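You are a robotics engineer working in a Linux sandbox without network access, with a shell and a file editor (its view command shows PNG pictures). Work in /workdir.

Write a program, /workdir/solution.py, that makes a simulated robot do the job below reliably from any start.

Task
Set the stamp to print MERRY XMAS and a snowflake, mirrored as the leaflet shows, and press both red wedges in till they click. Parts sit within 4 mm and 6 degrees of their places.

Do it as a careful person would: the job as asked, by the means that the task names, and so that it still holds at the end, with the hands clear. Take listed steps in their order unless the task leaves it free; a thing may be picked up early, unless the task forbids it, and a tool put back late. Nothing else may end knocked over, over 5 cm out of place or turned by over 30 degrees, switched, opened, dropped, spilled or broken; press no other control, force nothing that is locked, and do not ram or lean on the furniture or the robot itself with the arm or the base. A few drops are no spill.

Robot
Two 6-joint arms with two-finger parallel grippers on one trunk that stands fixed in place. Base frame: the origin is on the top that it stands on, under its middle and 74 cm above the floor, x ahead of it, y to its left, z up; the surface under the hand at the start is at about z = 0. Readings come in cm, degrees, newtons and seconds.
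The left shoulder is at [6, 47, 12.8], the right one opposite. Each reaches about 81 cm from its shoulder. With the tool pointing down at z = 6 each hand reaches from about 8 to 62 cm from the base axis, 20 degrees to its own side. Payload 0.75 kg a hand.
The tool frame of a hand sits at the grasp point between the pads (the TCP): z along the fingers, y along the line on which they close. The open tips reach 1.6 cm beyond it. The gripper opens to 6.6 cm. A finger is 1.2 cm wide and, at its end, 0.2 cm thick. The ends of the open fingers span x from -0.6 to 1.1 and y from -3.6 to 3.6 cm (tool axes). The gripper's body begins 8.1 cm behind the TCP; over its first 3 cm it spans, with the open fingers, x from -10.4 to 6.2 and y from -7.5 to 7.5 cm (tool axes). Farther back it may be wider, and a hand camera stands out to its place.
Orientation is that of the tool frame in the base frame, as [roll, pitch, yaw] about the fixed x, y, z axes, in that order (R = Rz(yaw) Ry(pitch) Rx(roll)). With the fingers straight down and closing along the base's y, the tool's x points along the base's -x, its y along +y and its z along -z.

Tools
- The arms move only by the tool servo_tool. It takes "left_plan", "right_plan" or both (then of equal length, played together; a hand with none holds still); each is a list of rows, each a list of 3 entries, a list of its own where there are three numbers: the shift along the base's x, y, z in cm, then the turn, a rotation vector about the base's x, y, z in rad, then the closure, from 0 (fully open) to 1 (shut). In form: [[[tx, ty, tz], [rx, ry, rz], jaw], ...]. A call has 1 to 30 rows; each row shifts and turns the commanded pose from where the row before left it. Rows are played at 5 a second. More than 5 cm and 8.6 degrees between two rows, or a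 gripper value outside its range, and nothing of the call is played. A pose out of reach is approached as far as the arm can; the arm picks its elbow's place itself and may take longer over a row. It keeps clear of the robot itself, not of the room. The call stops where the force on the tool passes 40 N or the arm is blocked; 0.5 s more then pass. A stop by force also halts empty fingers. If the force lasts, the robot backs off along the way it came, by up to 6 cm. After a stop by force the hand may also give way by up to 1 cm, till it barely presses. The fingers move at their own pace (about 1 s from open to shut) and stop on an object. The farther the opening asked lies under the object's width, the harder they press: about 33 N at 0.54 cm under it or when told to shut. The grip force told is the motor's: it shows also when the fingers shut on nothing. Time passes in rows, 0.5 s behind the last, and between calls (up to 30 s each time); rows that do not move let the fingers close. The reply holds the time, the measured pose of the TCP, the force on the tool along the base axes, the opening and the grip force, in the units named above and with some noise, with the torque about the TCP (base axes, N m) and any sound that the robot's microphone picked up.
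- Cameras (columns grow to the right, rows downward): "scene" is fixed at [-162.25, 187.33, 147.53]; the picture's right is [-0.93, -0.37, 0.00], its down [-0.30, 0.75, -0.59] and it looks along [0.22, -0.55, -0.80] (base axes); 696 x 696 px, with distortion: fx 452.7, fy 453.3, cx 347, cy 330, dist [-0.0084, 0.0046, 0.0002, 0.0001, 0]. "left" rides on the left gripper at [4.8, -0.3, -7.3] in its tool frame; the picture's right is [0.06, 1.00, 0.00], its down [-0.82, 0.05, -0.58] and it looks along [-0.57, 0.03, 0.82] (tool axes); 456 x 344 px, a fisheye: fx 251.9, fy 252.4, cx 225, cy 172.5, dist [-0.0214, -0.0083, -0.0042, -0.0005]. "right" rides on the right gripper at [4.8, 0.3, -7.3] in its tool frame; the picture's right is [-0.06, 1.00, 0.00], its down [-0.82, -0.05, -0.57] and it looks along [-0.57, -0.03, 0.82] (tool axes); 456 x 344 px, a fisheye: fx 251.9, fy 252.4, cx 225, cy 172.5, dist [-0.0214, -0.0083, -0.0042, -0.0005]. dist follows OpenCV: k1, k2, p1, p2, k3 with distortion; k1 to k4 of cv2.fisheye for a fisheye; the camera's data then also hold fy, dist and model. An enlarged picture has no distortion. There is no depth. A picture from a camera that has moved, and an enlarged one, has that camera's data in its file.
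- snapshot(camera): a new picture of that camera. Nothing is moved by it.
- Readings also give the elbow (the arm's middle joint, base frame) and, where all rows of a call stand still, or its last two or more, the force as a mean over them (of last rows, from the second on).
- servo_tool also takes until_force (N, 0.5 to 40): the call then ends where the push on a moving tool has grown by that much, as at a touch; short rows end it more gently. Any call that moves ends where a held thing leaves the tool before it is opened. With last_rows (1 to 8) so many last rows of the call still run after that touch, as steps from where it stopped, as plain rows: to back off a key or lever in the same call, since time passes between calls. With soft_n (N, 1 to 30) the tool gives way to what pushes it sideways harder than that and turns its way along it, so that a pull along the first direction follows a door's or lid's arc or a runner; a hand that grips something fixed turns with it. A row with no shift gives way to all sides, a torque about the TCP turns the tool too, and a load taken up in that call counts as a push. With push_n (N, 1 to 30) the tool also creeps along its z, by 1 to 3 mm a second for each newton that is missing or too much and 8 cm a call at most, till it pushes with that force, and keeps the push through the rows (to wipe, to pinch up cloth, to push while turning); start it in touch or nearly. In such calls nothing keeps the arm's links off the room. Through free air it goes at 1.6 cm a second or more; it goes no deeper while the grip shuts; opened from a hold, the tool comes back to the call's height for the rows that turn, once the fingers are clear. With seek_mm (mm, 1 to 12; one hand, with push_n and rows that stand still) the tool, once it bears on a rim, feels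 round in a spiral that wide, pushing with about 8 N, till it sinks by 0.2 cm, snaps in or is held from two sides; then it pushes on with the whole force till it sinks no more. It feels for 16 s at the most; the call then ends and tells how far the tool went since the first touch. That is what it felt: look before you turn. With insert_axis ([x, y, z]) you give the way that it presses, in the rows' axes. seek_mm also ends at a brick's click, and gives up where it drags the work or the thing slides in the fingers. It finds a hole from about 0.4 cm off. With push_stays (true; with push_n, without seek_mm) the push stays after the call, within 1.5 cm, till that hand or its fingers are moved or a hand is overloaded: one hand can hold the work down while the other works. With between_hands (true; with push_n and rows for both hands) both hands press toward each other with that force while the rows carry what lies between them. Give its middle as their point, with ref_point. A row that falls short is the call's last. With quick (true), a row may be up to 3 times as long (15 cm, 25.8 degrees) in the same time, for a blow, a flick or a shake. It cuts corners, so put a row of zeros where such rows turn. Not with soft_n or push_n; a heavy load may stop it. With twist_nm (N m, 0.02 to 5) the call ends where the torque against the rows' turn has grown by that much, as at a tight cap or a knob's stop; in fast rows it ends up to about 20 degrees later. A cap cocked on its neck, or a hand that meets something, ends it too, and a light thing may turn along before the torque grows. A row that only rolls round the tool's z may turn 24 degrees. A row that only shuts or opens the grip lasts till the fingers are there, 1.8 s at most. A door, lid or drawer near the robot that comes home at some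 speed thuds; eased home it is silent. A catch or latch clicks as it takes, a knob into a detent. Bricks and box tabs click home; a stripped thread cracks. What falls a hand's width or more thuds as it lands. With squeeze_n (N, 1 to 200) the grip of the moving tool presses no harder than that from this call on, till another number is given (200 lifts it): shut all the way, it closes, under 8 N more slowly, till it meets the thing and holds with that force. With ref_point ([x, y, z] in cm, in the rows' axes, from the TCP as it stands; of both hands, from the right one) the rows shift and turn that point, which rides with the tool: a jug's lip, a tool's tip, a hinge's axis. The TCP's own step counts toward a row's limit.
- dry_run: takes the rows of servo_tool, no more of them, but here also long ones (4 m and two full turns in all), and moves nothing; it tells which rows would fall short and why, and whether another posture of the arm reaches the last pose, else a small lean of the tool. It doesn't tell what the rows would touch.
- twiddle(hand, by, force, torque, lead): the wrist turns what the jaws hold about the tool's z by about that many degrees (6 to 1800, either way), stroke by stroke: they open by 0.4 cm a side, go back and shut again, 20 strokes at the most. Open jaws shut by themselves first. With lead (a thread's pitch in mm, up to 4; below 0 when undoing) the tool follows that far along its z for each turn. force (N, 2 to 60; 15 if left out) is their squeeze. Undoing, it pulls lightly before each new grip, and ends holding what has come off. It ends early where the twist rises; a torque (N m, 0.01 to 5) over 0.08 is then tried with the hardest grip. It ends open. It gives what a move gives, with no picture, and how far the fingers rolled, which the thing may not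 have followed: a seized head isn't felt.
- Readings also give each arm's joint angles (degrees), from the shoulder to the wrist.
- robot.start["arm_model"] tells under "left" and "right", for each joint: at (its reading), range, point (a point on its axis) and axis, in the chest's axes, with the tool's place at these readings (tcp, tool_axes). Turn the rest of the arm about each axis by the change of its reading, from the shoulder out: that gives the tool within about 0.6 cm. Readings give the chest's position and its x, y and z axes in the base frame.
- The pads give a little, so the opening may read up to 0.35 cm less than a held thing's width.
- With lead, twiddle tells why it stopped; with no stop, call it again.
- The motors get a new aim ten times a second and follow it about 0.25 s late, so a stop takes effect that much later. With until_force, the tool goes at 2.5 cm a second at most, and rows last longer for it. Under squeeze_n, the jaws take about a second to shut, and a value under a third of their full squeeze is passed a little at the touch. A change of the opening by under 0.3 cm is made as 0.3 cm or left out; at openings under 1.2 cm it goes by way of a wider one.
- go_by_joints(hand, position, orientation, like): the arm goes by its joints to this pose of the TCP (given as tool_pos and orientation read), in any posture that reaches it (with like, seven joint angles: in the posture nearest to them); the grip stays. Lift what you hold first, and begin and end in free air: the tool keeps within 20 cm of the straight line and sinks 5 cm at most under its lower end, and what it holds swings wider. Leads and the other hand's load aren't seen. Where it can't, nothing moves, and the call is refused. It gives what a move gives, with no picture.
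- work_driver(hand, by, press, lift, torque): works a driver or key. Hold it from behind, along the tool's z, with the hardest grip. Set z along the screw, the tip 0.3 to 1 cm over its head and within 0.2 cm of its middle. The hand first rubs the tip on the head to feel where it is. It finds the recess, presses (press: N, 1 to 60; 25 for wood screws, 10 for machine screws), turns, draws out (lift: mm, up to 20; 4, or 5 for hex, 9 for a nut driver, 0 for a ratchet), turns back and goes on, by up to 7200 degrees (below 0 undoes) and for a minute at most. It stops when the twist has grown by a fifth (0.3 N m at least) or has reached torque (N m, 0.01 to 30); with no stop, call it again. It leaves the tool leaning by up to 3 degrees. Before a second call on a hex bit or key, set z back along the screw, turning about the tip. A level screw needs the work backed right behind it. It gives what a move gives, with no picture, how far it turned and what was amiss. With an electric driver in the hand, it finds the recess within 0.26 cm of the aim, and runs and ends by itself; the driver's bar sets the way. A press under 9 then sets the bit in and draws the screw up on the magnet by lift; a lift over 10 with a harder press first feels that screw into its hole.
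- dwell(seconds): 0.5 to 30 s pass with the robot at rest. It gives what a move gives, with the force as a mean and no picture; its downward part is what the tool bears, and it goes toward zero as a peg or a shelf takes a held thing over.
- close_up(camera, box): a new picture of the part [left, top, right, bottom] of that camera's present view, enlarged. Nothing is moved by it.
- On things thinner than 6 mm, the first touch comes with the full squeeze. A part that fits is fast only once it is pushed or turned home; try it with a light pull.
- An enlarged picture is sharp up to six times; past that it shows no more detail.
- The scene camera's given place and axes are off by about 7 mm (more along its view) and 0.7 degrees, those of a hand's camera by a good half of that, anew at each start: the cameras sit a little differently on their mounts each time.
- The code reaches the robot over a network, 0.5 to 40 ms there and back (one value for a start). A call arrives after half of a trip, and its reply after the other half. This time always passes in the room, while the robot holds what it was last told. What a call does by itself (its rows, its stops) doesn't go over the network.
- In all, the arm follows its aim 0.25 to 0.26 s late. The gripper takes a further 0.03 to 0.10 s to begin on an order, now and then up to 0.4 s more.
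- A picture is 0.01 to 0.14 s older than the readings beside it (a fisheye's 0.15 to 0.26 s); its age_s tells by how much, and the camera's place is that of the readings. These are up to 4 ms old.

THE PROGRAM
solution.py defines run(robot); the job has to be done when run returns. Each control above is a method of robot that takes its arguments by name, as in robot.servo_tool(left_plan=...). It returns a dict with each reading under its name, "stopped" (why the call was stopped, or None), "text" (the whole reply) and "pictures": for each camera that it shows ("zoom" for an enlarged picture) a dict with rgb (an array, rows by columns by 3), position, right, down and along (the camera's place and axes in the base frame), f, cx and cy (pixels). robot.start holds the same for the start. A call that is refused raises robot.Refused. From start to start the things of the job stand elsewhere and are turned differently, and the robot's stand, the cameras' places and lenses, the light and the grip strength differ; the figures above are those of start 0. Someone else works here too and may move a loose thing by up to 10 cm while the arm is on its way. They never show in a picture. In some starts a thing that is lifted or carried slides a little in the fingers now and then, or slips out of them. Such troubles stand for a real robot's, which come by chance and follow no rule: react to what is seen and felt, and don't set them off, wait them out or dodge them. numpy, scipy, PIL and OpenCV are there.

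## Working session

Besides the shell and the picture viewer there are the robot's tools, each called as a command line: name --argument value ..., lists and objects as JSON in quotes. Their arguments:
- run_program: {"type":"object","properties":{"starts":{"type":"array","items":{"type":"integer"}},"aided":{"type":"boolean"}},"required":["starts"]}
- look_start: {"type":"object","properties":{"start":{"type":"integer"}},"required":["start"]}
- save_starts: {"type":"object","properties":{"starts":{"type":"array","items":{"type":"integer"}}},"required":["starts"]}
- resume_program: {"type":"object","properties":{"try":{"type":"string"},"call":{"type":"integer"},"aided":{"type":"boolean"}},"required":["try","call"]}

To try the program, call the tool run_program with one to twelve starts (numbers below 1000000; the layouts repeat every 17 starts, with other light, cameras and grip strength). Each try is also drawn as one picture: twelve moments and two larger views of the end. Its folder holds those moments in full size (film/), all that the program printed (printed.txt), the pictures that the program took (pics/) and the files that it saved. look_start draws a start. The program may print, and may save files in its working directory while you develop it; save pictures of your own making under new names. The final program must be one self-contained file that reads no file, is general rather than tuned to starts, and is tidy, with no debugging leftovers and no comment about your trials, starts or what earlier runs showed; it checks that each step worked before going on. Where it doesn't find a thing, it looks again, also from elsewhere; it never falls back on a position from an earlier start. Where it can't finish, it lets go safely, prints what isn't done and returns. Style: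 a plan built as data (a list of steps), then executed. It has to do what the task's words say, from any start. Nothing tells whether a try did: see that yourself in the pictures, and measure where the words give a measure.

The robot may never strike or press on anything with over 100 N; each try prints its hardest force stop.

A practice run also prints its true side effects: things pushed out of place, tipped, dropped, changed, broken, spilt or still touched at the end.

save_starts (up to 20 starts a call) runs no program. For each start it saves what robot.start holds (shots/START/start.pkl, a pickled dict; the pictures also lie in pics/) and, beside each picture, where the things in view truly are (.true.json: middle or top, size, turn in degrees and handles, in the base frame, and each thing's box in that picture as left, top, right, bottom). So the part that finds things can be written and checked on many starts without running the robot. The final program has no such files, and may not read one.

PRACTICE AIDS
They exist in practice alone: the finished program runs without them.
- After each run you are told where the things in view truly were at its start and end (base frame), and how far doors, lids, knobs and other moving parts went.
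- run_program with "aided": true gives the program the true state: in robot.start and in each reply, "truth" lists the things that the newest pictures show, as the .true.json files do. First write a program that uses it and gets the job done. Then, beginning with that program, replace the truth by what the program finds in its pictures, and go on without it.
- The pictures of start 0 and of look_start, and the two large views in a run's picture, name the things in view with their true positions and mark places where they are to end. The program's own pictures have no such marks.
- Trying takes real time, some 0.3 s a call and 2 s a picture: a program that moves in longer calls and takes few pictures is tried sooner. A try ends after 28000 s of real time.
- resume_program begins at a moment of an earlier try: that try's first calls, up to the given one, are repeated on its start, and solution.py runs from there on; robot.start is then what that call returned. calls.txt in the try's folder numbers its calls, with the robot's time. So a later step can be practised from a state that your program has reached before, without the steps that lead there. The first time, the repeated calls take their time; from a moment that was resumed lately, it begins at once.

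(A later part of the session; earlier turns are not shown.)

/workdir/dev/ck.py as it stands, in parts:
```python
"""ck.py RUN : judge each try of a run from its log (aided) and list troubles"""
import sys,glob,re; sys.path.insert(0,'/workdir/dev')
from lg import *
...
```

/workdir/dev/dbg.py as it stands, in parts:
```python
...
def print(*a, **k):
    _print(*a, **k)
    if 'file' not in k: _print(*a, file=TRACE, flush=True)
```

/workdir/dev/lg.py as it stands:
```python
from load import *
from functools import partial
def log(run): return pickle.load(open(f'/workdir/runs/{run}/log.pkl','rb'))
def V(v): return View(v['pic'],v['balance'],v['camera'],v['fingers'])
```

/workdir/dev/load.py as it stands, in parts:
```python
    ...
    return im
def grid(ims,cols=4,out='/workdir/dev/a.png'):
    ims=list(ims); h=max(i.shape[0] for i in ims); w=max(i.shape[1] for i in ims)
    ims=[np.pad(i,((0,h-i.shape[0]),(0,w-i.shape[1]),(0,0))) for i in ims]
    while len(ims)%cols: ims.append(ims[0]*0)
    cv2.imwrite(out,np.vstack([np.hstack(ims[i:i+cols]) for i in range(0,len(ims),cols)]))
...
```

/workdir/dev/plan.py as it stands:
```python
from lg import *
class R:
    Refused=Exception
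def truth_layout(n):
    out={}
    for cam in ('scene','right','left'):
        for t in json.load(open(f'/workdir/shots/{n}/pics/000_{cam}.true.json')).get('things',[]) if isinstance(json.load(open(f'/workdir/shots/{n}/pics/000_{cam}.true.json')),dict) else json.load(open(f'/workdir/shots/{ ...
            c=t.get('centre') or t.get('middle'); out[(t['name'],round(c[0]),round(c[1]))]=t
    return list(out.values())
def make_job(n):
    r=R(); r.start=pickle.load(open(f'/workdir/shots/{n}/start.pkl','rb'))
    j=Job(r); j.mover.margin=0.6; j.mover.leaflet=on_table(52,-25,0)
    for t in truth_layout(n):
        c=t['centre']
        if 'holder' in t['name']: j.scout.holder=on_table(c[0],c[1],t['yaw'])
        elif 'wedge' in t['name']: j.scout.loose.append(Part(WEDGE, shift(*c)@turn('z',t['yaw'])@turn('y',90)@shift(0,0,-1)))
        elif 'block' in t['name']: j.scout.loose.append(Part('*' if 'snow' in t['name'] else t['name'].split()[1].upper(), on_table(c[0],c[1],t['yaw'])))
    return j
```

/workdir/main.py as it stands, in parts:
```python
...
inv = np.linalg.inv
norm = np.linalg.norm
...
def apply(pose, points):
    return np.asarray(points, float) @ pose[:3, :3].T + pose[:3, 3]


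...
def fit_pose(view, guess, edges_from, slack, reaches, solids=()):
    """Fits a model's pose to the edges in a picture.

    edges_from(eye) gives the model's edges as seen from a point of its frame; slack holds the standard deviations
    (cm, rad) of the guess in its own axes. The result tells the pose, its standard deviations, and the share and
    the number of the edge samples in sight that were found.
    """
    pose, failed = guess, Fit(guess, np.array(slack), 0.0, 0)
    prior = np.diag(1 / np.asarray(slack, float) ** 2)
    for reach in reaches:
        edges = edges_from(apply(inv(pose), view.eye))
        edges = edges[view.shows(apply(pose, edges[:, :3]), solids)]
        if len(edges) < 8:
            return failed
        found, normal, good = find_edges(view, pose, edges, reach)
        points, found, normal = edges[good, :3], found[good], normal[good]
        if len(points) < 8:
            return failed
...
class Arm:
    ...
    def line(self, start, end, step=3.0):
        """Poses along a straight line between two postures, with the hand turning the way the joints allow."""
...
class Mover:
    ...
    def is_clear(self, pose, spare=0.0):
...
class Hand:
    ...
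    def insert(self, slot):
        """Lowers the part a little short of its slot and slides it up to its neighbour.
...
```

run_program --starts '[2,10,11,12,13,14]' --aided true

```text
start 2: the program ran to its end; ended at 31 s after 453 calls; force stops 0; side effects: none; picture: runs/022_start2/film.png
truly, at the start (base frame, cm): type holder middle [33.9, -16.8, 0.8], turned 164.0 degrees; letter m block middle [29.3, -36.7, 1.3], turned 98.0 degrees; letter e block middle [21.9, -36.3, 1.3], turned 22.0 degrees; letter r block middle [48.3, -2.1, 1.3], turned 15.0 degrees; letter r block middle [42.3, -6.5, 1.3], turned 160.0 degrees; letter y block middle [43.2, -25.6, 1.3], turned -67.0 degrees; letter x block middle [22.5, -6.2, 1.3], turned -117.0 degrees; letter m block middle [29.1, -46.6, 1.3], turned 16.0 degrees; letter a block middle [35.0, -5.5, 1.3], turned 176.0 degrees; letter s block middle [16.7, -16.1, 1.3], turned -148.0 degrees; snowflake block middle [20.4, -22.0, 1.3], turned 55.0 degrees; red wedge middle [23.4, -32.0, 0.7], turned 14.0 degrees; red wedge middle [46.6, -15.9, 0.7], turned 82.0 degrees; gold joy topper middle [25.5, 9.0, 2.5], turned -90.0 degrees; burgundy trimmings board middle [34.0, 9.0, 1.1], turned -90.0 degrees; gold jewel middle [33.0, 13.0, 2.5], turned -90.0 degrees
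truly, at the end (base frame, cm): type holder middle [33.9, -16.8, 0.8], turned 164.0 degrees; letter m block middle [29.3, -36.7, 1.3], turned 98.0 degrees; letter e block middle [21.9, -36.3, 1.3], turned 22.0 degrees; letter r block middle [48.3, -2.1, 1.3], turned 15.0 degrees; letter r block middle [42.3, -6.5, 1.3], turned 160.0 degrees; letter y block middle [43.2, -25.6, 1.3], turned -67.0 degrees; letter x block middle [22.5, -6.2, 1.3], turned -117.0 degrees; letter m block middle [29.1, -46.6, 1.3], turned 16.0 degrees; letter a block middle [35.0, -5.5, 1.3], turned 176.0 degrees; letter s block middle [16.7, -16.1, 1.3], turned -148.0 degrees; snowflake block middle [20.4, -22.0, 1.3], turned 55.0 degrees; red wedge middle [23.4, -32.0, 0.7], turned 14.0 degrees; rainbow trimmings board middle [34.0, 46.0, 1.1], turned -90.0 degrees; thick rainbow tag middle [40.5, 49.3, 2.3], turned -90.0 degrees; sample card middle [43.5, 27.5, 0.5], turned -90.0 degrees; stamp leaflet middle [61.3, -22.5, 13.3], turned -89.0 degrees
time 6.3 calls 453 pics 1 cpu 9

start 10: the program ran to its end; ended at 19 s after 452 calls; force stops 0; side effects: none; picture: runs/022_start10/film.png
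truly, at the start (base frame, cm): type holder middle [30.9, -24.3, 0.8], turned -85.0 degrees; letter m block middle [38.7, -13.6, 1.3], turned 164.0 degrees; letter e block middle [43.0, -13.3, 1.3], turned -95.0 degrees; letter r block middle [31.2, -34.1, 1.3], turned 4.0 degrees; letter y block middle [17.9, -15.7, 1.3], turned -107.0 degrees; letter x block middle [21.3, -23.5, 1.3], turned -166.0 degrees; letter m block middle [37.9, -38.9, 1.3], turned 81.0 degrees; letter a block middle [20.9, -30.2, 1.3], turned -68.0 degrees; letter s block middle [32.2, -9.1, 1.3], turned -122.0 degrees; snowflake block middle [16.2, -35.8, 1.3], turned 5.0 degrees; red wedge middle [42.4, -31.4, 0.7], turned -110.0 degrees; red wedge middle [28.2, -13.6, 0.7], turned 144.0 degrees; thick rainbow tag middle [40.5, 49.3, 2.3], turned -90.0 degrees; rainbow trimmings board middle [34.0, 46.0, 1.1], turned -90.0 degrees; sample card middle [43.5, 27.5, 0.5], turned -90.0 degrees; joy tag leaflet middle [62.6, 27.5, 13.3], turned -90.0 degrees
truly, at the end (base frame, cm): type holder middle [30.9, -24.3, 0.8], turned -85.0 degrees; letter m block middle [38.7, -13.6, 1.3], turned 164.0 degrees; letter e block middle [43.0, -13.3, 1.3], turned -95.0 degrees; letter r block middle [31.2, -34.1, 1.3], turned 4.0 degrees; letter r block middle [43.2, -21.4, 1.3], turned -121.0 degrees; letter y block middle [17.9, -15.7, 1.3], turned -107.0 degrees; letter x block middle [21.3, -23.5, 1.3], turned -166.0 degrees; letter m block middle [37.9, -38.9, 1.3], turned 81.0 degrees; letter a block middle [20.9, -30.2, 1.3], turned -68.0 degrees; letter s block middle [32.2, -9.1, 1.3], turned -122.0 degrees; snowflake block middle [16.2, -35.8, 1.3], turned 5.0 degrees; red wedge middle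 [42.4, -31.4, 0.7], turned -110.0 degrees; red wedge middle [28.2, -13.6, 0.7], turned 144.0 degrees; thick rainbow tag middle [40.5, 49.3, 2.3], turned -90.0 degrees; rainbow trimmings board middle [34.0, 46.0, 1.1], turned -90.0 degrees; sample card middle [43.5, 27.5, 0.5], turned -90.0 degrees
time 2.3 calls 452 pics 1 cpu 9

start 11: the program ran to its end; ended at 23 s after 452 calls; force stops 0; side effects: none; picture: runs/022_start11/film.png
truly, at the start (base frame, cm): type holder middle [30.6, -16.5, 0.8], turned 84.0 degrees; letter m block middle [33.0, -2.1, 1.3], turned 133.0 degrees; letter e block middle [41.1, -15.0, 1.3], turned -127.0 degrees; letter r block middle [24.3, -31.7, 1.3], turned 140.0 degrees; letter r block middle [34.4, -30.7, 1.3], turned -43.0 degrees; letter y block middle [16.7, -18.1, 1.3], turned -172.0 degrees; letter x block middle [16.6, -7.2, 1.3], turned -19.0 degrees; letter m block middle [39.7, -34.2, 1.3], turned 136.0 degrees; letter a block middle [38.4, -1.6, 1.3], turned 64.0 degrees; letter s block middle [28.3, -2.7, 1.3], turned 69.0 degrees; snowflake block middle [23.9, -26.6, 1.3], turned 133.0 degrees; red wedge middle [28.1, -45.7, 0.7], turned 114.0 degrees; red wedge middle [42.4, -20.6, 0.7], turned 35.0 degrees; thick rainbow tag middle [40.5, 49.3, 2.3], turned -90.0 degrees; rainbow trimmings board middle [34.0, 46.0, 1.1], turned -90.0 degrees; sample card middle [43.5, 27.5, 0.5], turned -90.0 degrees
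truly, at the end (base frame, cm): type holder middle [30.6, -16.5, 0.8], turned 84.0 degrees; letter m block middle [33.0, -2.1, 1.3], turned 133.0 degrees; letter e block middle [41.1, -15.0, 1.3], turned -127.0 degrees; letter r block middle [24.3, -31.7, 1.3], turned 140.0 degrees; letter r block middle [34.4, -30.7, 1.3], turned -43.0 degrees; letter y block middle [16.7, -18.1, 1.3], turned -172.0 degrees; letter x block middle [16.6, -7.2, 1.3], turned -19.0 degrees; letter m block middle [39.7, -34.2, 1.3], turned 136.0 degrees; letter a block middle [38.4, -1.6, 1.3], turned 64.0 degrees; letter s block middle [28.3, -2.7, 1.3], turned 69.0 degrees; snowflake block middle [23.9, -26.6, 1.3], turned 133.0 degrees; red wedge middle [28.1, -45.7, 0.7], turned 114.0 degrees; red wedge middle [42.4, -20.6, 0.7], turned 35.0 degrees; thick rainbow tag middle [40.5, 49.3, 2.3], turned -90.0 degrees; rainbow trimmings board middle [34.0, 46.0, 1.1], turned -90.0 degrees; sample card middle [43.5, 27.5, 0.5], turned -90.0 degrees
time 2.1 calls 452 pics 1 cpu 9

start 12: the program ran to its end; ended at 18 s after 452 calls; force stops 0; side effects: none; picture: runs/022_start12/film.png
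truly, at the start (base frame, cm): type holder middle [32.2, -37.0, 0.8], turned -97.0 degrees; letter m block middle [34.6, -8.8, 1.3], turned 119.0 degrees; letter e block middle [20.3, -12.7, 1.3], turned -127.0 degrees; letter r block middle [23.6, -6.7, 1.3], turned 8.0 degrees; letter r block middle [36.0, -22.1, 1.3], turned 10.0 degrees; letter y block middle [45.0, -39.9, 1.3], turned -25.0 degrees; letter x block middle [40.9, -21.1, 1.3], turned 69.0 degrees; letter m block middle [40.8, -41.4, 1.3], turned -159.0 degrees; letter a block middle [47.9, -30.0, 1.3], turned 134.0 degrees; letter s block middle [19.3, -30.8, 1.3], turned 47.0 degrees; snowflake block middle [39.6, -27.6, 1.3], turned 22.0 degrees; red wedge middle [30.9, -22.5, 0.7], turned 91.0 degrees; red wedge middle [32.6, -2.3, 0.7], turned -64.0 degrees; thick rainbow tag middle [40.5, 49.3, 2.3], turned -90.0 degrees; rainbow trimmings board middle [34.0, 46.0, 1.1], turned -90.0 degrees; sample card middle [43.5, 27.5, 0.5], turned -90.0 degrees
truly, at the end (base frame, cm): type holder middle [32.2, -37.0, 0.8], turned -97.0 degrees; letter m block middle [34.6, -8.8, 1.3], turned 119.0 degrees; letter e block middle [20.3, -12.7, 1.3], turned -127.0 degrees; letter r block middle [23.6, -6.7, 1.3], turned 8.0 degrees; letter r block middle [36.0, -22.1, 1.3], turned 10.0 degrees; letter y block middle [45.0, -39.9, 1.3], turned -25.0 degrees; letter x block middle [40.9, -21.1, 1.3], turned 69.0 degrees; letter m block middle [40.8, -41.4, 1.3], turned -159.0 degrees; letter a block middle [47.9, -30.0, 1.3], turned 134.0 degrees; letter s block middle [19.3, -30.8, 1.3], turned 47.0 degrees; snowflake block middle [39.6, -27.6, 1.3], turned 22.0 degrees; red wedge middle [30.9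, -22.5, 0.7], turned 91.0 degrees; red wedge middle [32.6, -2.3, 0.7], turned -64.0 degrees; thick rainbow tag middle [40.5, 49.3, 2.3], turned -90.0 degrees; rainbow trimmings board middle [34.0, 46.0, 1.1], turned -90.0 degrees; sample card middle [43.5, 27.5, 0.5], turned -90.0 degrees
time 3.0 calls 452 pics 1 cpu 9

start 13: the program ran to its end; ended at 28 s after 453 calls; force stops 0; side effects: none; picture: runs/022_start13/film.png
truly, at the start (base frame, cm): type holder middle [32.5, -33.6, 0.8], turned 60.0 degrees; letter m block middle [21.0, -20.1, 1.3], turned 111.0 degrees; letter e block middle [43.9, -10.2, 1.3], turned 146.0 degrees; letter r block middle [26.9, -11.5, 1.3], turned 96.0 degrees; letter r block middle [31.8, -45.2, 1.3], turned -164.0 degrees; letter y block middle [34.6, -11.0, 1.3], turned 30.0 degrees; letter x block middle [28.7, -19.0, 1.3], turned -59.0 degrees; letter m block middle [46.6, -21.4, 1.3], turned -85.0 degrees; letter a block middle [37.8, -15.2, 1.3], turned -69.0 degrees; letter s block middle [8.3, -6.4, 1.3], turned 158.0 degrees; snowflake block middle [38.9, -9.2, 1.3], turned -52.0 degrees; red wedge middle [43.8, -15.9, 0.7], turned -179.0 degrees; red wedge middle [21.0, -38.0, 0.7], turned -82.0 degrees; gold joy topper middle [25.5, 9.0, 2.5], turned -90.0 degrees; thick burgundy tag middle [40.5, 5.7, 2.3], turned -90.0 degrees; burgundy trimmings board middle [34.0, 9.0, 1.1], turned -90.0 degrees
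truly, at the end (base frame, cm): type holder middle [32.5, -33.6, 0.8], turned 60.0 degrees; letter m block middle [21.0, -20.1, 1.3], turned 111.0 degrees; letter e block middle [43.9, -10.2, 1.3], turned 146.0 degrees; letter r block middle [26.9, -11.5, 1.3], turned 96.0 degrees; letter r block middle [31.8, -45.2, 1.3], turned -164.0 degrees; letter y block middle [34.6, -11.0, 1.3], turned 30.0 degrees; letter x block middle [28.7, -19.0, 1.3], turned -59.0 degrees; letter m block middle [46.6, -21.4, 1.3], turned -85.0 degrees; letter a block middle [37.8, -15.2, 1.3], turned -69.0 degrees; letter s block middle [8.3, -6.4, 1.3], turned 158.0 degrees; snowflake block middle [38.9, -9.2, 1.3], turned -52.0 degrees; red wedge middle [43.8, -15.9, 0.7], turned -179.0 degrees; red wedge middle [21.0, -38.0, 0.7], turned -82.0 degrees; rainbow trimmings board middle [34.0, 46.0, 1.1], turned -90.0 degrees; thick rainbow tag middle [40.5, 49.3, 2.3], turned -90.0 degrees; sample card middle [43.5, 27.5, 0.5], turned -90.0 degrees
time 6.8 calls 453 pics 1 cpu 9

start 14: the program ran to its end; ended at 15 s after 453 calls; force stops 0; side effects: none; picture: runs/022_start14/film.png
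truly, at the start (base frame, cm): type holder middle [28.6, -26.2, 0.8], turned 100.0 degrees; letter e block middle [46.2, -22.7, 1.3], turned 58.0 degrees; letter r block middle [24.7, -9.4, 1.3], turned 104.0 degrees; letter r block middle [44.6, -33.9, 1.3], turned -146.0 degrees; letter y block middle [22.8, -36.2, 1.3], turned 56.0 degrees; letter x block middle [25.8, -15.6, 1.3], turned 118.0 degrees; letter m block middle [14.5, -35.0, 1.3], turned 171.0 degrees; letter a block middle [38.9, -9.6, 1.3], turned -179.0 degrees; letter s block middle [39.4, -19.4, 1.3], turned -77.0 degrees; snowflake block middle [30.7, -38.3, 1.3], turned 59.0 degrees; red wedge middle [41.7, -26.0, 0.7], turned 174.0 degrees; red wedge middle [21.2, -13.5, 0.7], turned 144.0 degrees; gold joy topper middle [25.5, 9.0, 2.5], turned -90.0 degrees; thick burgundy tag middle [40.5, 5.7, 2.3], turned -90.0 degrees; burgundy trimmings board middle [34.0, 9.0, 1.1], turned -90.0 degrees; gold jewel middle [33.0, 13.0, 2.5], turned -90.0 degrees
truly, at the end (base frame, cm): type holder middle [28.6, -26.2, 0.8], turned 100.0 degrees; letter e block middle [46.2, -22.7, 1.3], turned 58.0 degrees; letter r block middle [24.7, -9.4, 1.3], turned 104.0 degrees; letter r block middle [44.6, -33.9, 1.3], turned -146.0 degrees; letter y block middle [22.8, -36.2, 1.3], turned 56.0 degrees; letter x block middle [25.8, -15.6, 1.3], turned 118.0 degrees; letter m block middle [14.5, -35.0, 1.3], turned 171.0 degrees; letter a block middle [38.9, -9.6, 1.3], turned -179.0 degrees; letter s block middle [39.4, -19.4, 1.3], turned -77.0 degrees; snowflake block middle [30.7, -38.3, 1.3], turned 59.0 degrees; red wedge middle [41.7, -26.0, 0.7], turned 174.0 degrees; red wedge middle [21.2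, -13.5, 0.7], turned 144.0 degrees; rainbow trimmings board middle [34.0, 46.0, 1.1], turned -90.0 degrees; thick rainbow tag middle [40.5, 49.3, 2.3], turned -90.0 degrees; sample card middle [43.5, 27.5, 0.5], turned -90.0 degrees; stamp leaflet middle [61.2, -26.6, 13.3], turned -91.0 degrees
time 5.8 calls 453 pics 1 cpu 9
```

```bash
cd /workdir; cat > /tmp/a.py <<'EOF'
import sys,re; sys.path.insert(0,'/workdir/dev')
from plan import *
D=[x for f in glob.glob('runs/022_*/dry.pkl') for x in pickle.load(open(f,'rb'))]
print(len(D))
print(Counter(re.sub(r'[\d.]+','#',t)[:200] for *_,t in D).most_common(14))
j=make_job(0); arm,mover=j.arm,j.mover
rows=[]
for goal,q,n,t in D:
    bad='in reach' not in t
    last=bad and re.search(rf'\b{n}\b',t.split('(')[0]) is not None
    rows.append((bad,last,mover.is_clear(goal),mover.is_clear(goal,0.6),norm(goal[:2,3]-(6,-47))<28.1))
print(Counter(rows))
EOF
python3 /tmp/a.py
```

```text
2700
[('every row is in reach', 2229), ("right hand would fall short: row # (row #: the arm would meet the robot's body; short by # cm and # degrees; no clear posture reaches the last pose from here)", 254), ("right hand would fall short: row # (row #: the arm would meet the robot's body; short by # cm and # degrees; no clear posture reaches the last pose from here; it does with the tool turned by [-#, #, -", 54), ("right hand would fall short: row # (row #: the arm would meet the robot's body; short by # cm and # degrees; no clear posture reaches the last pose from here; it does with the tool turned by [-#, -#, ", 36), ("right hand would fall short: row # (row #: the arm would meet the robot's body; short by # cm and # degrees; no clear posture reaches the last pose from here; it does with the tool turned by [-#, #, #", 35), ("right hand would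 fall short: row # (row #: the arm would meet the robot's body; short by # cm and # degrees; no clear posture reaches the last pose from here; it does with the tool turned by [#, #, #]", 27), ("right hand would fall short: row # (row #: the arm would meet the robot's body; short by # cm and # degrees; no clear posture reaches the last pose from here; it does with the tool turned by [#, #, -#", 23), ("right hand would fall short: row #, # (row #: the arm would meet the robot's body; short by # cm and # degrees; no clear posture reaches the last pose from here)", 18), ("right hand would fall short: row # (row #: the arm would meet the robot's body; short by # cm and # degrees; no clear posture reaches the last pose from here; it does with the tool turned by [#, -#, #", 7), ("right hand would fall short: row # (row #: the arm would meet the robot's body; short by # cm and # degrees; another posture of the arm reaches the last pose)", 6), ("right hand would fall short: row # (row #: the arm would meet the robot's body; short by # cm and # degrees; no clear posture reaches the last pose from here; it does with the tool turned by [#, -#, -", 3), ('right hand would fall short: row #, # (row #: joint # at its end (# is at the shoulder); short by # cm and # degrees; another posture of the arm reaches the last pose)', 2), ("right hand would fall short: row #, # (row #: the arm would meet the robot's body; short by # cm and # degrees; another posture of the arm reaches the last pose)", 1), ('right hand would fall short: row #, # (row #: joint # at its end (# is at the shoulder); short by # cm and # degrees; no clear posture reaches the last pose from here)', 1)]
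Counter({(False, False, True, True, np.True_): 1381, (False, False, True, True, np.False_): 525, (True, True, False, False, np.True_): 265, (False, False, False, False, np.False_): 159, (True, True, False, False, np.False_): 83, (True, True, True, True, np.True_): 79, (False, False, False, False, np.True_): 78, (False, False, True, False, np.True_): 43, (False, False, True, False, np.False_): 43, (True, True, True, False, np.True_): 38, (True, True, True, True, np.False_): 4, (True, True, True, False, np.False_): 2})
```

```bash
cd /workdir; cat > /tmp/a.py <<'EOF'
import sys,re; sys.path.insert(0,'/workdir/dev')
from plan import *
import matplotlib; matplotlib.use('Agg'); import matplotlib.pyplot as plt
D=[x for f in glob.glob('runs/022_*/dry.pkl') for x in pickle.load(open(f,'rb'))]
D=[d for d in D if 'joint' not in d[3]]
j=make_job(0); arm,mover=j.arm,j.mover
bad=np.array(['in reach' not in t for *_,t in D]); G=np.array([d[0] for d in D]); Q=np.array([d[1] for d in D])
sh=norm(G[:,:2,3]-(6,-47),axis=1)<28.1
fig,ax=plt.subplots(2,3,figsize=(16,10))
for r,(c,m) in enumerate((((6,-47),sh),((0,0),~sh))):
    for k,h in enumerate((0,1)):
        pass
    # the post's axis in the tool frame, at the height of the gripper body
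    for k,zz in enumerate((-9,-14,-19)):
        pts=[]
        for g in G[m]:
            o=apply(inv(g),(*c,0)); d=inv(g)[:3,2]; pts.append(o+d*(zz-o[2])/d[2])
        pts=np.array(pts); up=abs(G[m][:,2,2])>0.95; low=G[m][:,2,3]<8; s=up&low
        ax[r,k].scatter(pts[s&~bad[m],0],pts[s&~bad[m],1],c='g',s=8); ax[r,k].scatter(pts[s&bad[m],0],pts[s&bad[m],1],c='r',s=8); ax[r,k].set_aspect('equal'); ax[r,k].grid(); ax[r,k].set_title(f'{c} z {zz}'); ax[r,k].set_xlim(-28,28); ax[r,k].set_ylim(-28,28)
plt.tight_layout(); plt.savefig('dev/a.png',dpi=75)
EOF
python3 /tmp/a.py
```

```text
Traceback (most recent call last):
  File "/tmp/a.py", line 3, in <module>
    import matplotlib; matplotlib.use('Agg'); import matplotlib.pyplot as plt
    ^^^^^^^^^^^^^^^^^
ModuleNotFoundError: No module named 'matplotlib'
```

View /workdir/dev/a.png

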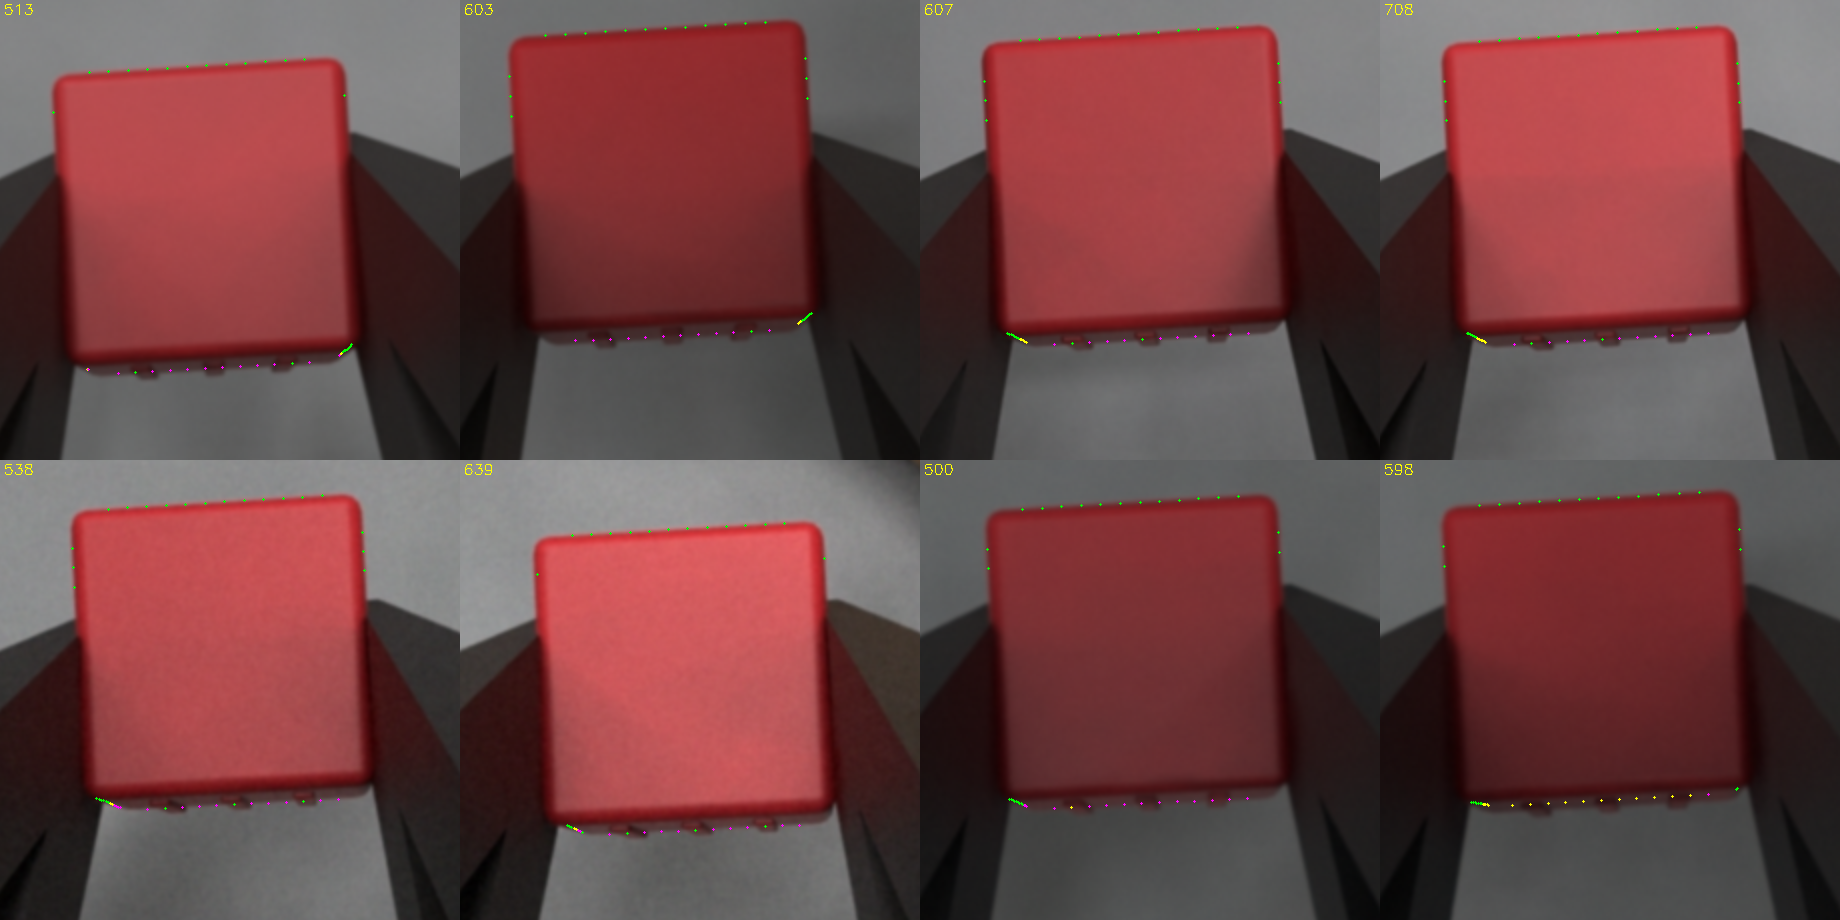

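```bash
cd /workdir; cat > /tmp/a.py <<'EOF'
import sys,re; sys.path.insert(0,'/workdir/dev')
from plan import *
D=[x for f in glob.glob('runs/022_*/dry.pkl') for x in pickle.load(open(f,'rb'))]
D=[d for d in D if 'joint' not in d[3]]
j=make_job(0); arm,mover=j.arm,j.mover
bad=np.array(['in reach' not in t for *_,t in D]); G=np.array([d[0] for d in D]); Q=np.array([d[1] for d in D])
sh=norm(G[:,:2,3]-(6,-47),axis=1)<28.1
ims=[]
for r,(c,m) in enumerate((((6,-47),sh),((0,0),~sh))):
    for k,(zz,lo,hi) in enumerate(((-11,0,5),(-11,5,8),(-11,8,30))):
        im=np.full((500,500,3),255,np.uint8)
        for t in range(-25,26,5): cv2.line(im,(250+t*10,0),(250+t*10,500),(220,)*3 if t else (0,0,0)); cv2.line(im,(0,250+t*10),(500,250+t*10),(220,)*3 if t else (0,0,0))
        for g,b in zip(G[m],bad[m]):
            if abs(g[2,2])<0.95 or not lo<g[2,3]<hi: continue
            o=apply(inv(g),(*c,0)); d=inv(g)[:3,2]; p=o+d*(zz-o[2])/d[2]
            cv2.circle(im,(int(250+p[0]*10),int(250-p[1]*10)),3,(0,0,255) if b else (0,160,0),-1)
        cv2.putText(im,f'{c} z{lo}-{hi}',(3,14),0,.5,(0,0,0),1); ims.append(im)
grid(ims,3)
EOF
python3 /tmp/a.py
```

```text
(no output)
```

View /workdir/dev/a.png

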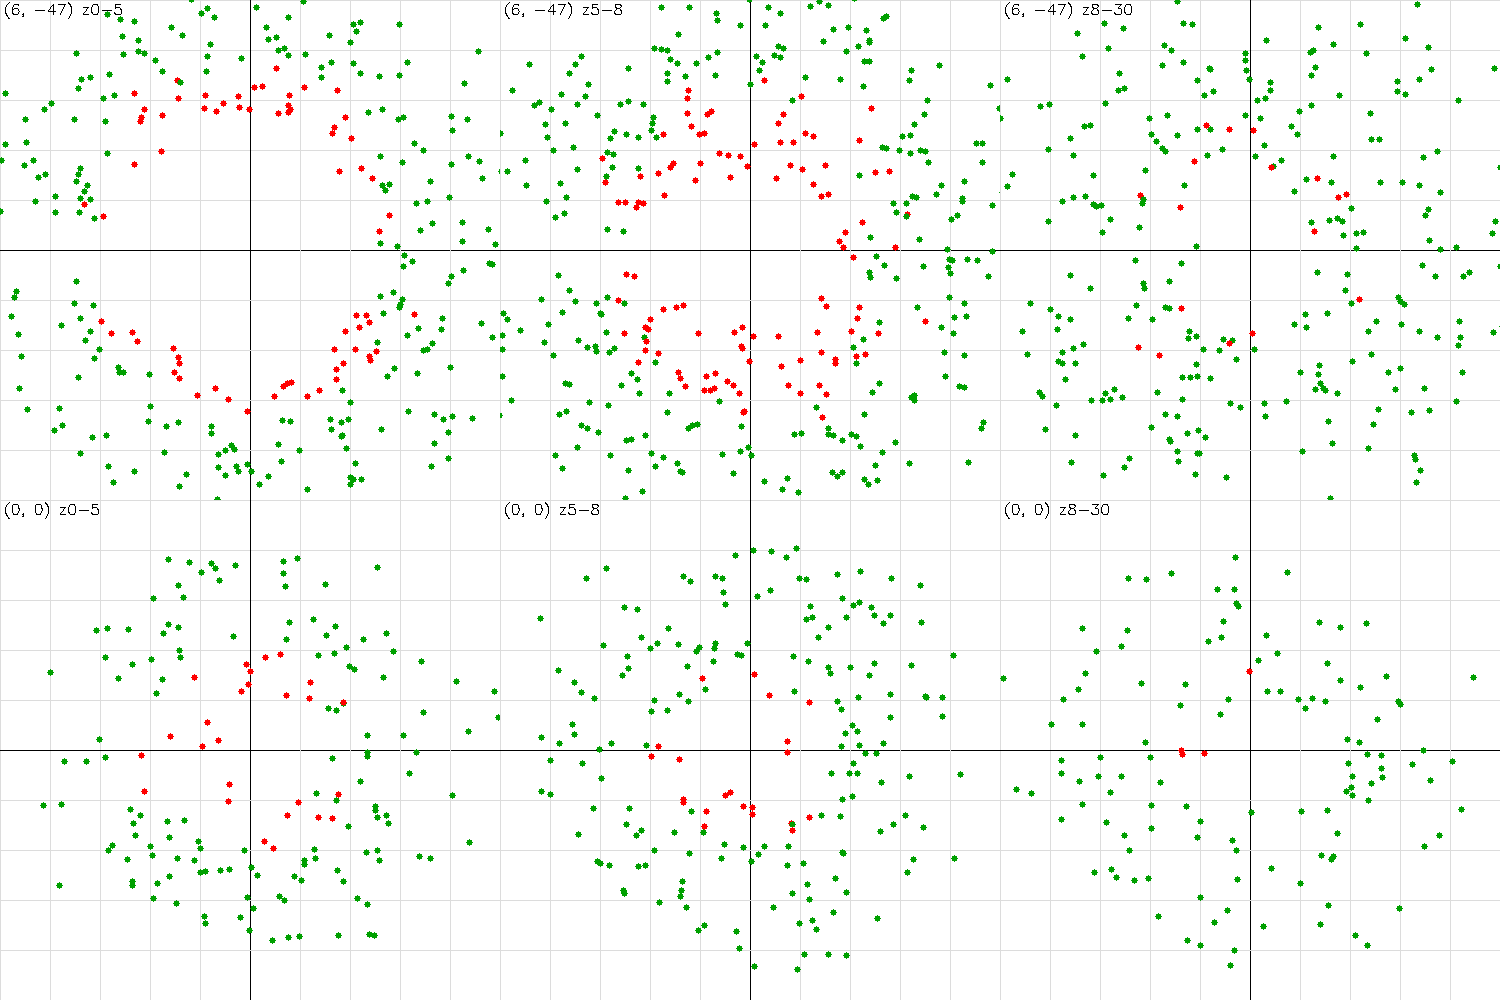

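```bash
cd /workdir; cat > /tmp/a.py <<'EOF'
import sys,re; sys.path.insert(0,'/workdir/dev')
from plan import *
D=[x for f in glob.glob('runs/022_*/dry.pkl') for x in pickle.load(open(f,'rb'))]
D=[d for d in D if 'joint' not in d[3]]
j=make_job(0); arm,mover=j.arm,j.mover
bad=np.array(['in reach' not in t for *_,t in D]); G=np.array([d[0] for d in D]); Q=np.array([d[1] for d in D])
sh=norm(G[:,:2,3]-(6,-47),axis=1)<28.1
B=np.array([apply(g,mover.BODY) for g in G])
r=norm(B[...,:2]-(6,-47),axis=-1)
print('shoulder: n',sh.sum(),'bad',bad[sh].sum())
for H in (14,16,18,20,22,26,30,40):
    d=np.where(B[...,2]<H,r,99).min(1)
    print(H,[(R,int((sh&bad&(d>=R)).sum()),int((sh&~bad&(d<R)).sum())) for R in (8,9,10,11,12,13)])
for zc in (6,9,12.8,16):
    d=norm(B-(6,-47,zc),axis=-1).min(1)
    print('sphere',zc,[(R,int((sh&bad&(d>=R)).sum()),int((sh&~bad&(d<R)).sum())) for R in (9,10,11,12,13,14,15,16,17)])
d=np.where(B[...,2]<20,r,99).min(1)
for i in np.flatnonzero(sh&bad&(d>10.5)):
    lean=np.degrees(np.arccos(-G[i][2,2])); k=np.where(B[i,:,2]<20,r[i],99).argmin()
    print(G[i][:3,3],round(lean),np.degrees(Q[i]).round(),mover.BODY[k],B[i,k].round(1),round(d[i],1),re.search(r'short by ([\d.]+)',D[i][3]).group(1), 'another' in D[i][3])
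print('mast')
for i in np.flatnonzero(~sh&bad):
    if mover.is_clear(G[i]):
        rr=norm(B[i,:,:2],axis=1);k=rr.argmin()
        print(G[i][:3,3],round(np.degrees(np.arccos(-G[i][2,2]))),np.degrees(Q[i]).round(),mover.BODY[k],B[i,k].round(1),round(rr[k],1),re.search(r'short by ([\d.]+)',D[i][3]).group(1))
EOF
python3 /tmp/a.py
```

```text
shoulder: n 1879 bad 377
14 [(8, 250, 28), (9, 204, 54), (10, 168, 101), (11, 147, 133), (12, 126, 180), (13, 106, 243)]
16 [(8, 150, 53), (9, 94, 84), (10, 67, 145), (11, 46, 198), (12, 32, 263), (13, 25, 347)]
18 [(8, 125, 86), (9, 73, 131), (10, 41, 187), (11, 22, 250), (12, 12, 322), (13, 5, 406)]
20 [(8, 111, 111), (9, 61, 164), (10, 33, 217), (11, 16, 277), (12, 5, 355), (13, 2, 446)]
22 [(8, 106, 137), (9, 56, 197), (10, 30, 255), (11, 12, 324), (12, 1, 403), (13, 0, 500)]
26 [(8, 104, 196), (9, 55, 261), (10, 29, 330), (11, 11, 408), (12, 1, 498), (13, 0, 598)]
30 [(8, 104, 228), (9, 55, 300), (10, 29, 373), (11, 11, 458), (12, 1, 554), (13, 0, 656)]
40 [(8, 104, 235), (9, 55, 305), (10, 29, 380), (11, 11, 464), (12, 1, 557), (13, 0, 663)]
sphere 6 [(9, 293, 15), (10, 219, 35), (11, 146, 79), (12, 92, 132), (13, 45, 191), (14, 20, 302), (15, 11, 411), (16, 8, 515), (17, 1, 625)]
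sphere 9 [(9, 151, 59), (10, 97, 104), (11, 51, 168), (12, 24, 240), (13, 11, 344), (14, 9, 456), (15, 0, 554), (16, 0, 659), (17, 0, 785)]
sphere 12.8 [(9, 79, 133), (10, 40, 201), (11, 21, 268), (12, 10, 364), (13, 1, 469), (14, 0, 592), (15, 0, 702), (16, 0, 818), (17, 0, 955)]
sphere 16 [(9, 78, 182), (10, 43, 256), (11, 15, 331), (12, 6, 436), (13, 1, 548), (14, 0, 662), (15, 0, 782), (16, 0, 902), (17, 0, 1004)]
[  4.99 -38.01  10.11] 44 [111. -13. 142.  -6.  94. 173.] [-2.  -7.5 -8.1] [ -3.6 -38.1  17.3] 13.1 0.5 False
[ 19.86 -57.86   2.05] 16 [ -52.  -10.  148.   15.   54. -141.] [-2.   7.5 -8.1] [ 12.4 -56.7  10.4] 11.7 0.6 True
[ 19.39 -49.34   7.24] 44 [ -33.   -3.  139.   15.   86. -165.] [-7.   2.5 -8.1] [ 17.7 -51.3  17.9] 12.4 3.4 False
[ 22.71 -53.8    2.1 ] 24 [-47. -10. 151.  28.  53.  47.] [ 2.  -7.5 -8.1] [ 15.2 -52.2  10.3] 10.6 2.8 False
[  6.1  -33.51  10.1 ] 44 [  60.  -10.  139.   19.   91. -158.] [-2.   7.5 -8.1] [ 13.6 -37.7  17.3] 12.0 0.3 False
[ 17.54 -39.51   5.04] 44 [ 51.   2. 138. -12.  82. 169.] [-10.4  -2.5  -9. ] [ 14.8 -39.7  18.7] 11.4 1.2 False
[ 17.52 -54.29   3.12] 36 [-57.  -3. 145.  18.  71.  18.] [ 6.2 -2.2 -7.3] [ 15.3 -53.7  12.7] 11.5 3.6 False
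[ 17.63 -58.86   5.75] 16 [-32. -18. 146. -13.  65. -39.] [ 2.   7.5 -8.1] [ 16.2 -51.5  14.1] 11.2 8.1 False
[ 14.29 -48.28  16.06] 24 [-84. -72. 149.  25. 103. -87.] [-10.4   2.5  -9. ] [ 19.7 -45.   28.5] 99.0 0.7 True
[  3.44 -33.79   7.5 ] 36 [109.  -7. 138.  -5.  85.  -7.] [ 6.2  2.2 -7.3] [  1.8 -35.5  17. ] 12.3 3.4 False
[ 14.64 -36.31   4.78] 44 [ 73.   2. 140. -15.  81. 166.] [-10.4  -2.5  -9. ] [ 12.2 -37.7  18.5] 11.2 1.4 False
[ 18.26 -40.69   4.31] 36 [ 51.  -5. 144. -16.  74. -18.] [ 6.2  2.2 -7.3] [ 16.  -40.9  13.9] 11.7 2.9 False
[ 22.29 -56.74   2.46] 16 [ -48.  -16.  152.   22.   46. -106.] [  2.    7.5 -12. ] [ 13.4 -54.7  13.4] 10.7 4.8 True
[ 17.79 -41.62   5.32] 44 [  12.    2.  138.    8.   84. -172.] [-10.4   2.5  -9. ] [ 16.5 -44.1  19. ] 10.9 1.5 False
[ 18.08 -60.91   3.94] 0 [ -49.  -20.  150.   -0.   50. -113.] [-2.   7.5 -8.1] [ 12.2 -55.8  12. ] 10.8 10.1 True
[ 18.1  -58.56   2.81] 44 [-10.   4. 143. -30.  71. 157.] [-2.  -7.5 -8.1] [ 17.6 -50.   10. ] 12.0 8.6 False
[  8.41 -33.     5.09] 44 [  51.   -1.  142.   21.   79. -161.] [-10.4   2.5  -9. ] [  8.1 -35.8  18.8] 11.4 1.3 False
[ 19.08 -54.65   2.42] 24 [-46.  -8. 147.  13.  63.  22.] [ 6.2 -2.2 -7.3] [ 16.3 -52.6  11.6] 11.7 1.4 False
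[ 17.54 -57.45   6.13] 16 [-49. -18. 144.   6.  69.  17.] [ 6.2 -2.2 -7.3] [ 14.1 -54.5  14.9] 11.1 8.0 True
[ 18.75 -49.27   6.49] 44 [ -42.   -5.  144.   20.   82. -161.] [-2.   7.5 -8.1] [ 13.  -55.7  13.7] 11.2 5.0 False
mast
[ 5.58 -6.51  4.86] 24 [ 96.   7. 121. -21.  32.  43.] [-7.   2.5 -8.1] [ 4.4 -2.7 15.1] 5.1 0.7
[8.29 1.45 3.91] 16 [ 82.  26.  92.  16.  53. 118.] [ 6.2 -2.2 -7.3] [ 3.9  2.7 12.6] 4.8 1.5
[ 6.7  -1.33  4.42] 36 [ 80.  14. 117.  50.  28. 102.] [ 6.2 -2.2 -7.3] [ 4.4 -1.7 14. ] 4.7 2.8
[ 4.49 -5.54  9.23] 44 [110.   8. 119. -57.  50. 105.] [-10.4   2.5  -9. ] [ 3.7 -2.9 22.9] 4.7 0.6
[ 3.04 -5.41  5.39] 44 [  77.   12.  123.   66.   41. -111.] [-10.4  -2.5  -9. ] [ 3.8 -2.7 19.1] 4.7 0.8
[8.43 1.39 4.72] 36 [ 78.  19. 109.  46.  32. 104.] [ 2.  -7.5 -8.1] [ 3.3 -4.9 12.4] 6.0 1.9
```

```bash
cd /workdir; cat > /tmp/a.py <<'EOF'
import sys,re; sys.path.insert(0,'/workdir/dev')
from plan import *
from scipy.optimize import minimize, differential_evolution
D=[x for f in glob.glob('runs/022_*/dry.pkl') for x in pickle.load(open(f,'rb'))]
D=[d for d in D if 'joint' not in d[3] and 'another' not in d[3]]
j=make_job(0); arm,mover=j.arm,j.mover
bad=np.array(['in reach' not in t for *_,t in D]); G=np.array([d[0] for d in D]); Q=np.array([d[1] for d in D])
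sh=norm(G[:,:2,3]-(6,-47),axis=1)<28.1
B=np.array([apply(g,mover.BODY) for g in G])
def cyl(B,x,y,R,H): return np.hypot(np.maximum(norm(B[...,:2]-(x,y),axis=-1)-R,0),np.maximum(B[...,2]-H,0)).min(1)
d=cyl(B,6,-47,8,16)
print('room of the bad', np.sort(d[sh&bad])[-12:])
Gi=inv(G[sh]); b=bad[sh]
def boxd(P,lo,hi): return norm(np.maximum(np.maximum(np.array(lo)-P,P-np.array(hi)),0),axis=-1)
def room(p):
    zs=np.array([p[0],p[1]]); P=np.einsum('nij,kj->nki',Gi,np.array([[6,-47,z,1] for z in zs]))[...,:3]
    d=np.minimum.reduce([boxd(P,(p[4],-p[5],p[6]),(p[7],p[5],p[8])),boxd(P,(-p[9],-p[10],p[11]),(p[9],p[10],p[12]))])
    return (d-p[2:4]).min(1)
def cost(p):
    r=room(p); return np.log1p(np.exp(np.where(b,r,-r)*2)).sum()
p0=np.array([4,12.8,7,7,-10.4,2.5,-20,6.2,-8,2,7.5,-12,-8.])
res=minimize(cost,p0,method='Powell'); res=minimize(cost,res.x,method='Nelder-Mead',options=dict(maxiter=6000,adaptive=True))
r=room(res.x); print(res.x,res.fun,[(t,int((b&(r>t)).sum()),int((~b&(r<=t)).sum())) for t in (-1,0,0.5,1,2,3,4)])
EOF
python3 /tmp/a.py
```

```text
room of the bad [3.7  3.81 3.97 4.02 4.18 4.21 4.24 4.3  4.35 4.4  4.83 4.89]
[  6.07   3.05  -7.06  15.92   0.44   2.78  -8.28  -0.69  -4.7   18.6    5.61   2.81 -26.19] 178.10848343876975 [(-1, 104, 5), (0, 39, 34), (0.5, 25, 75), (1, 9, 112), (2, 3, 220), (3, 0, 323), (4, 0, 452)]
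```

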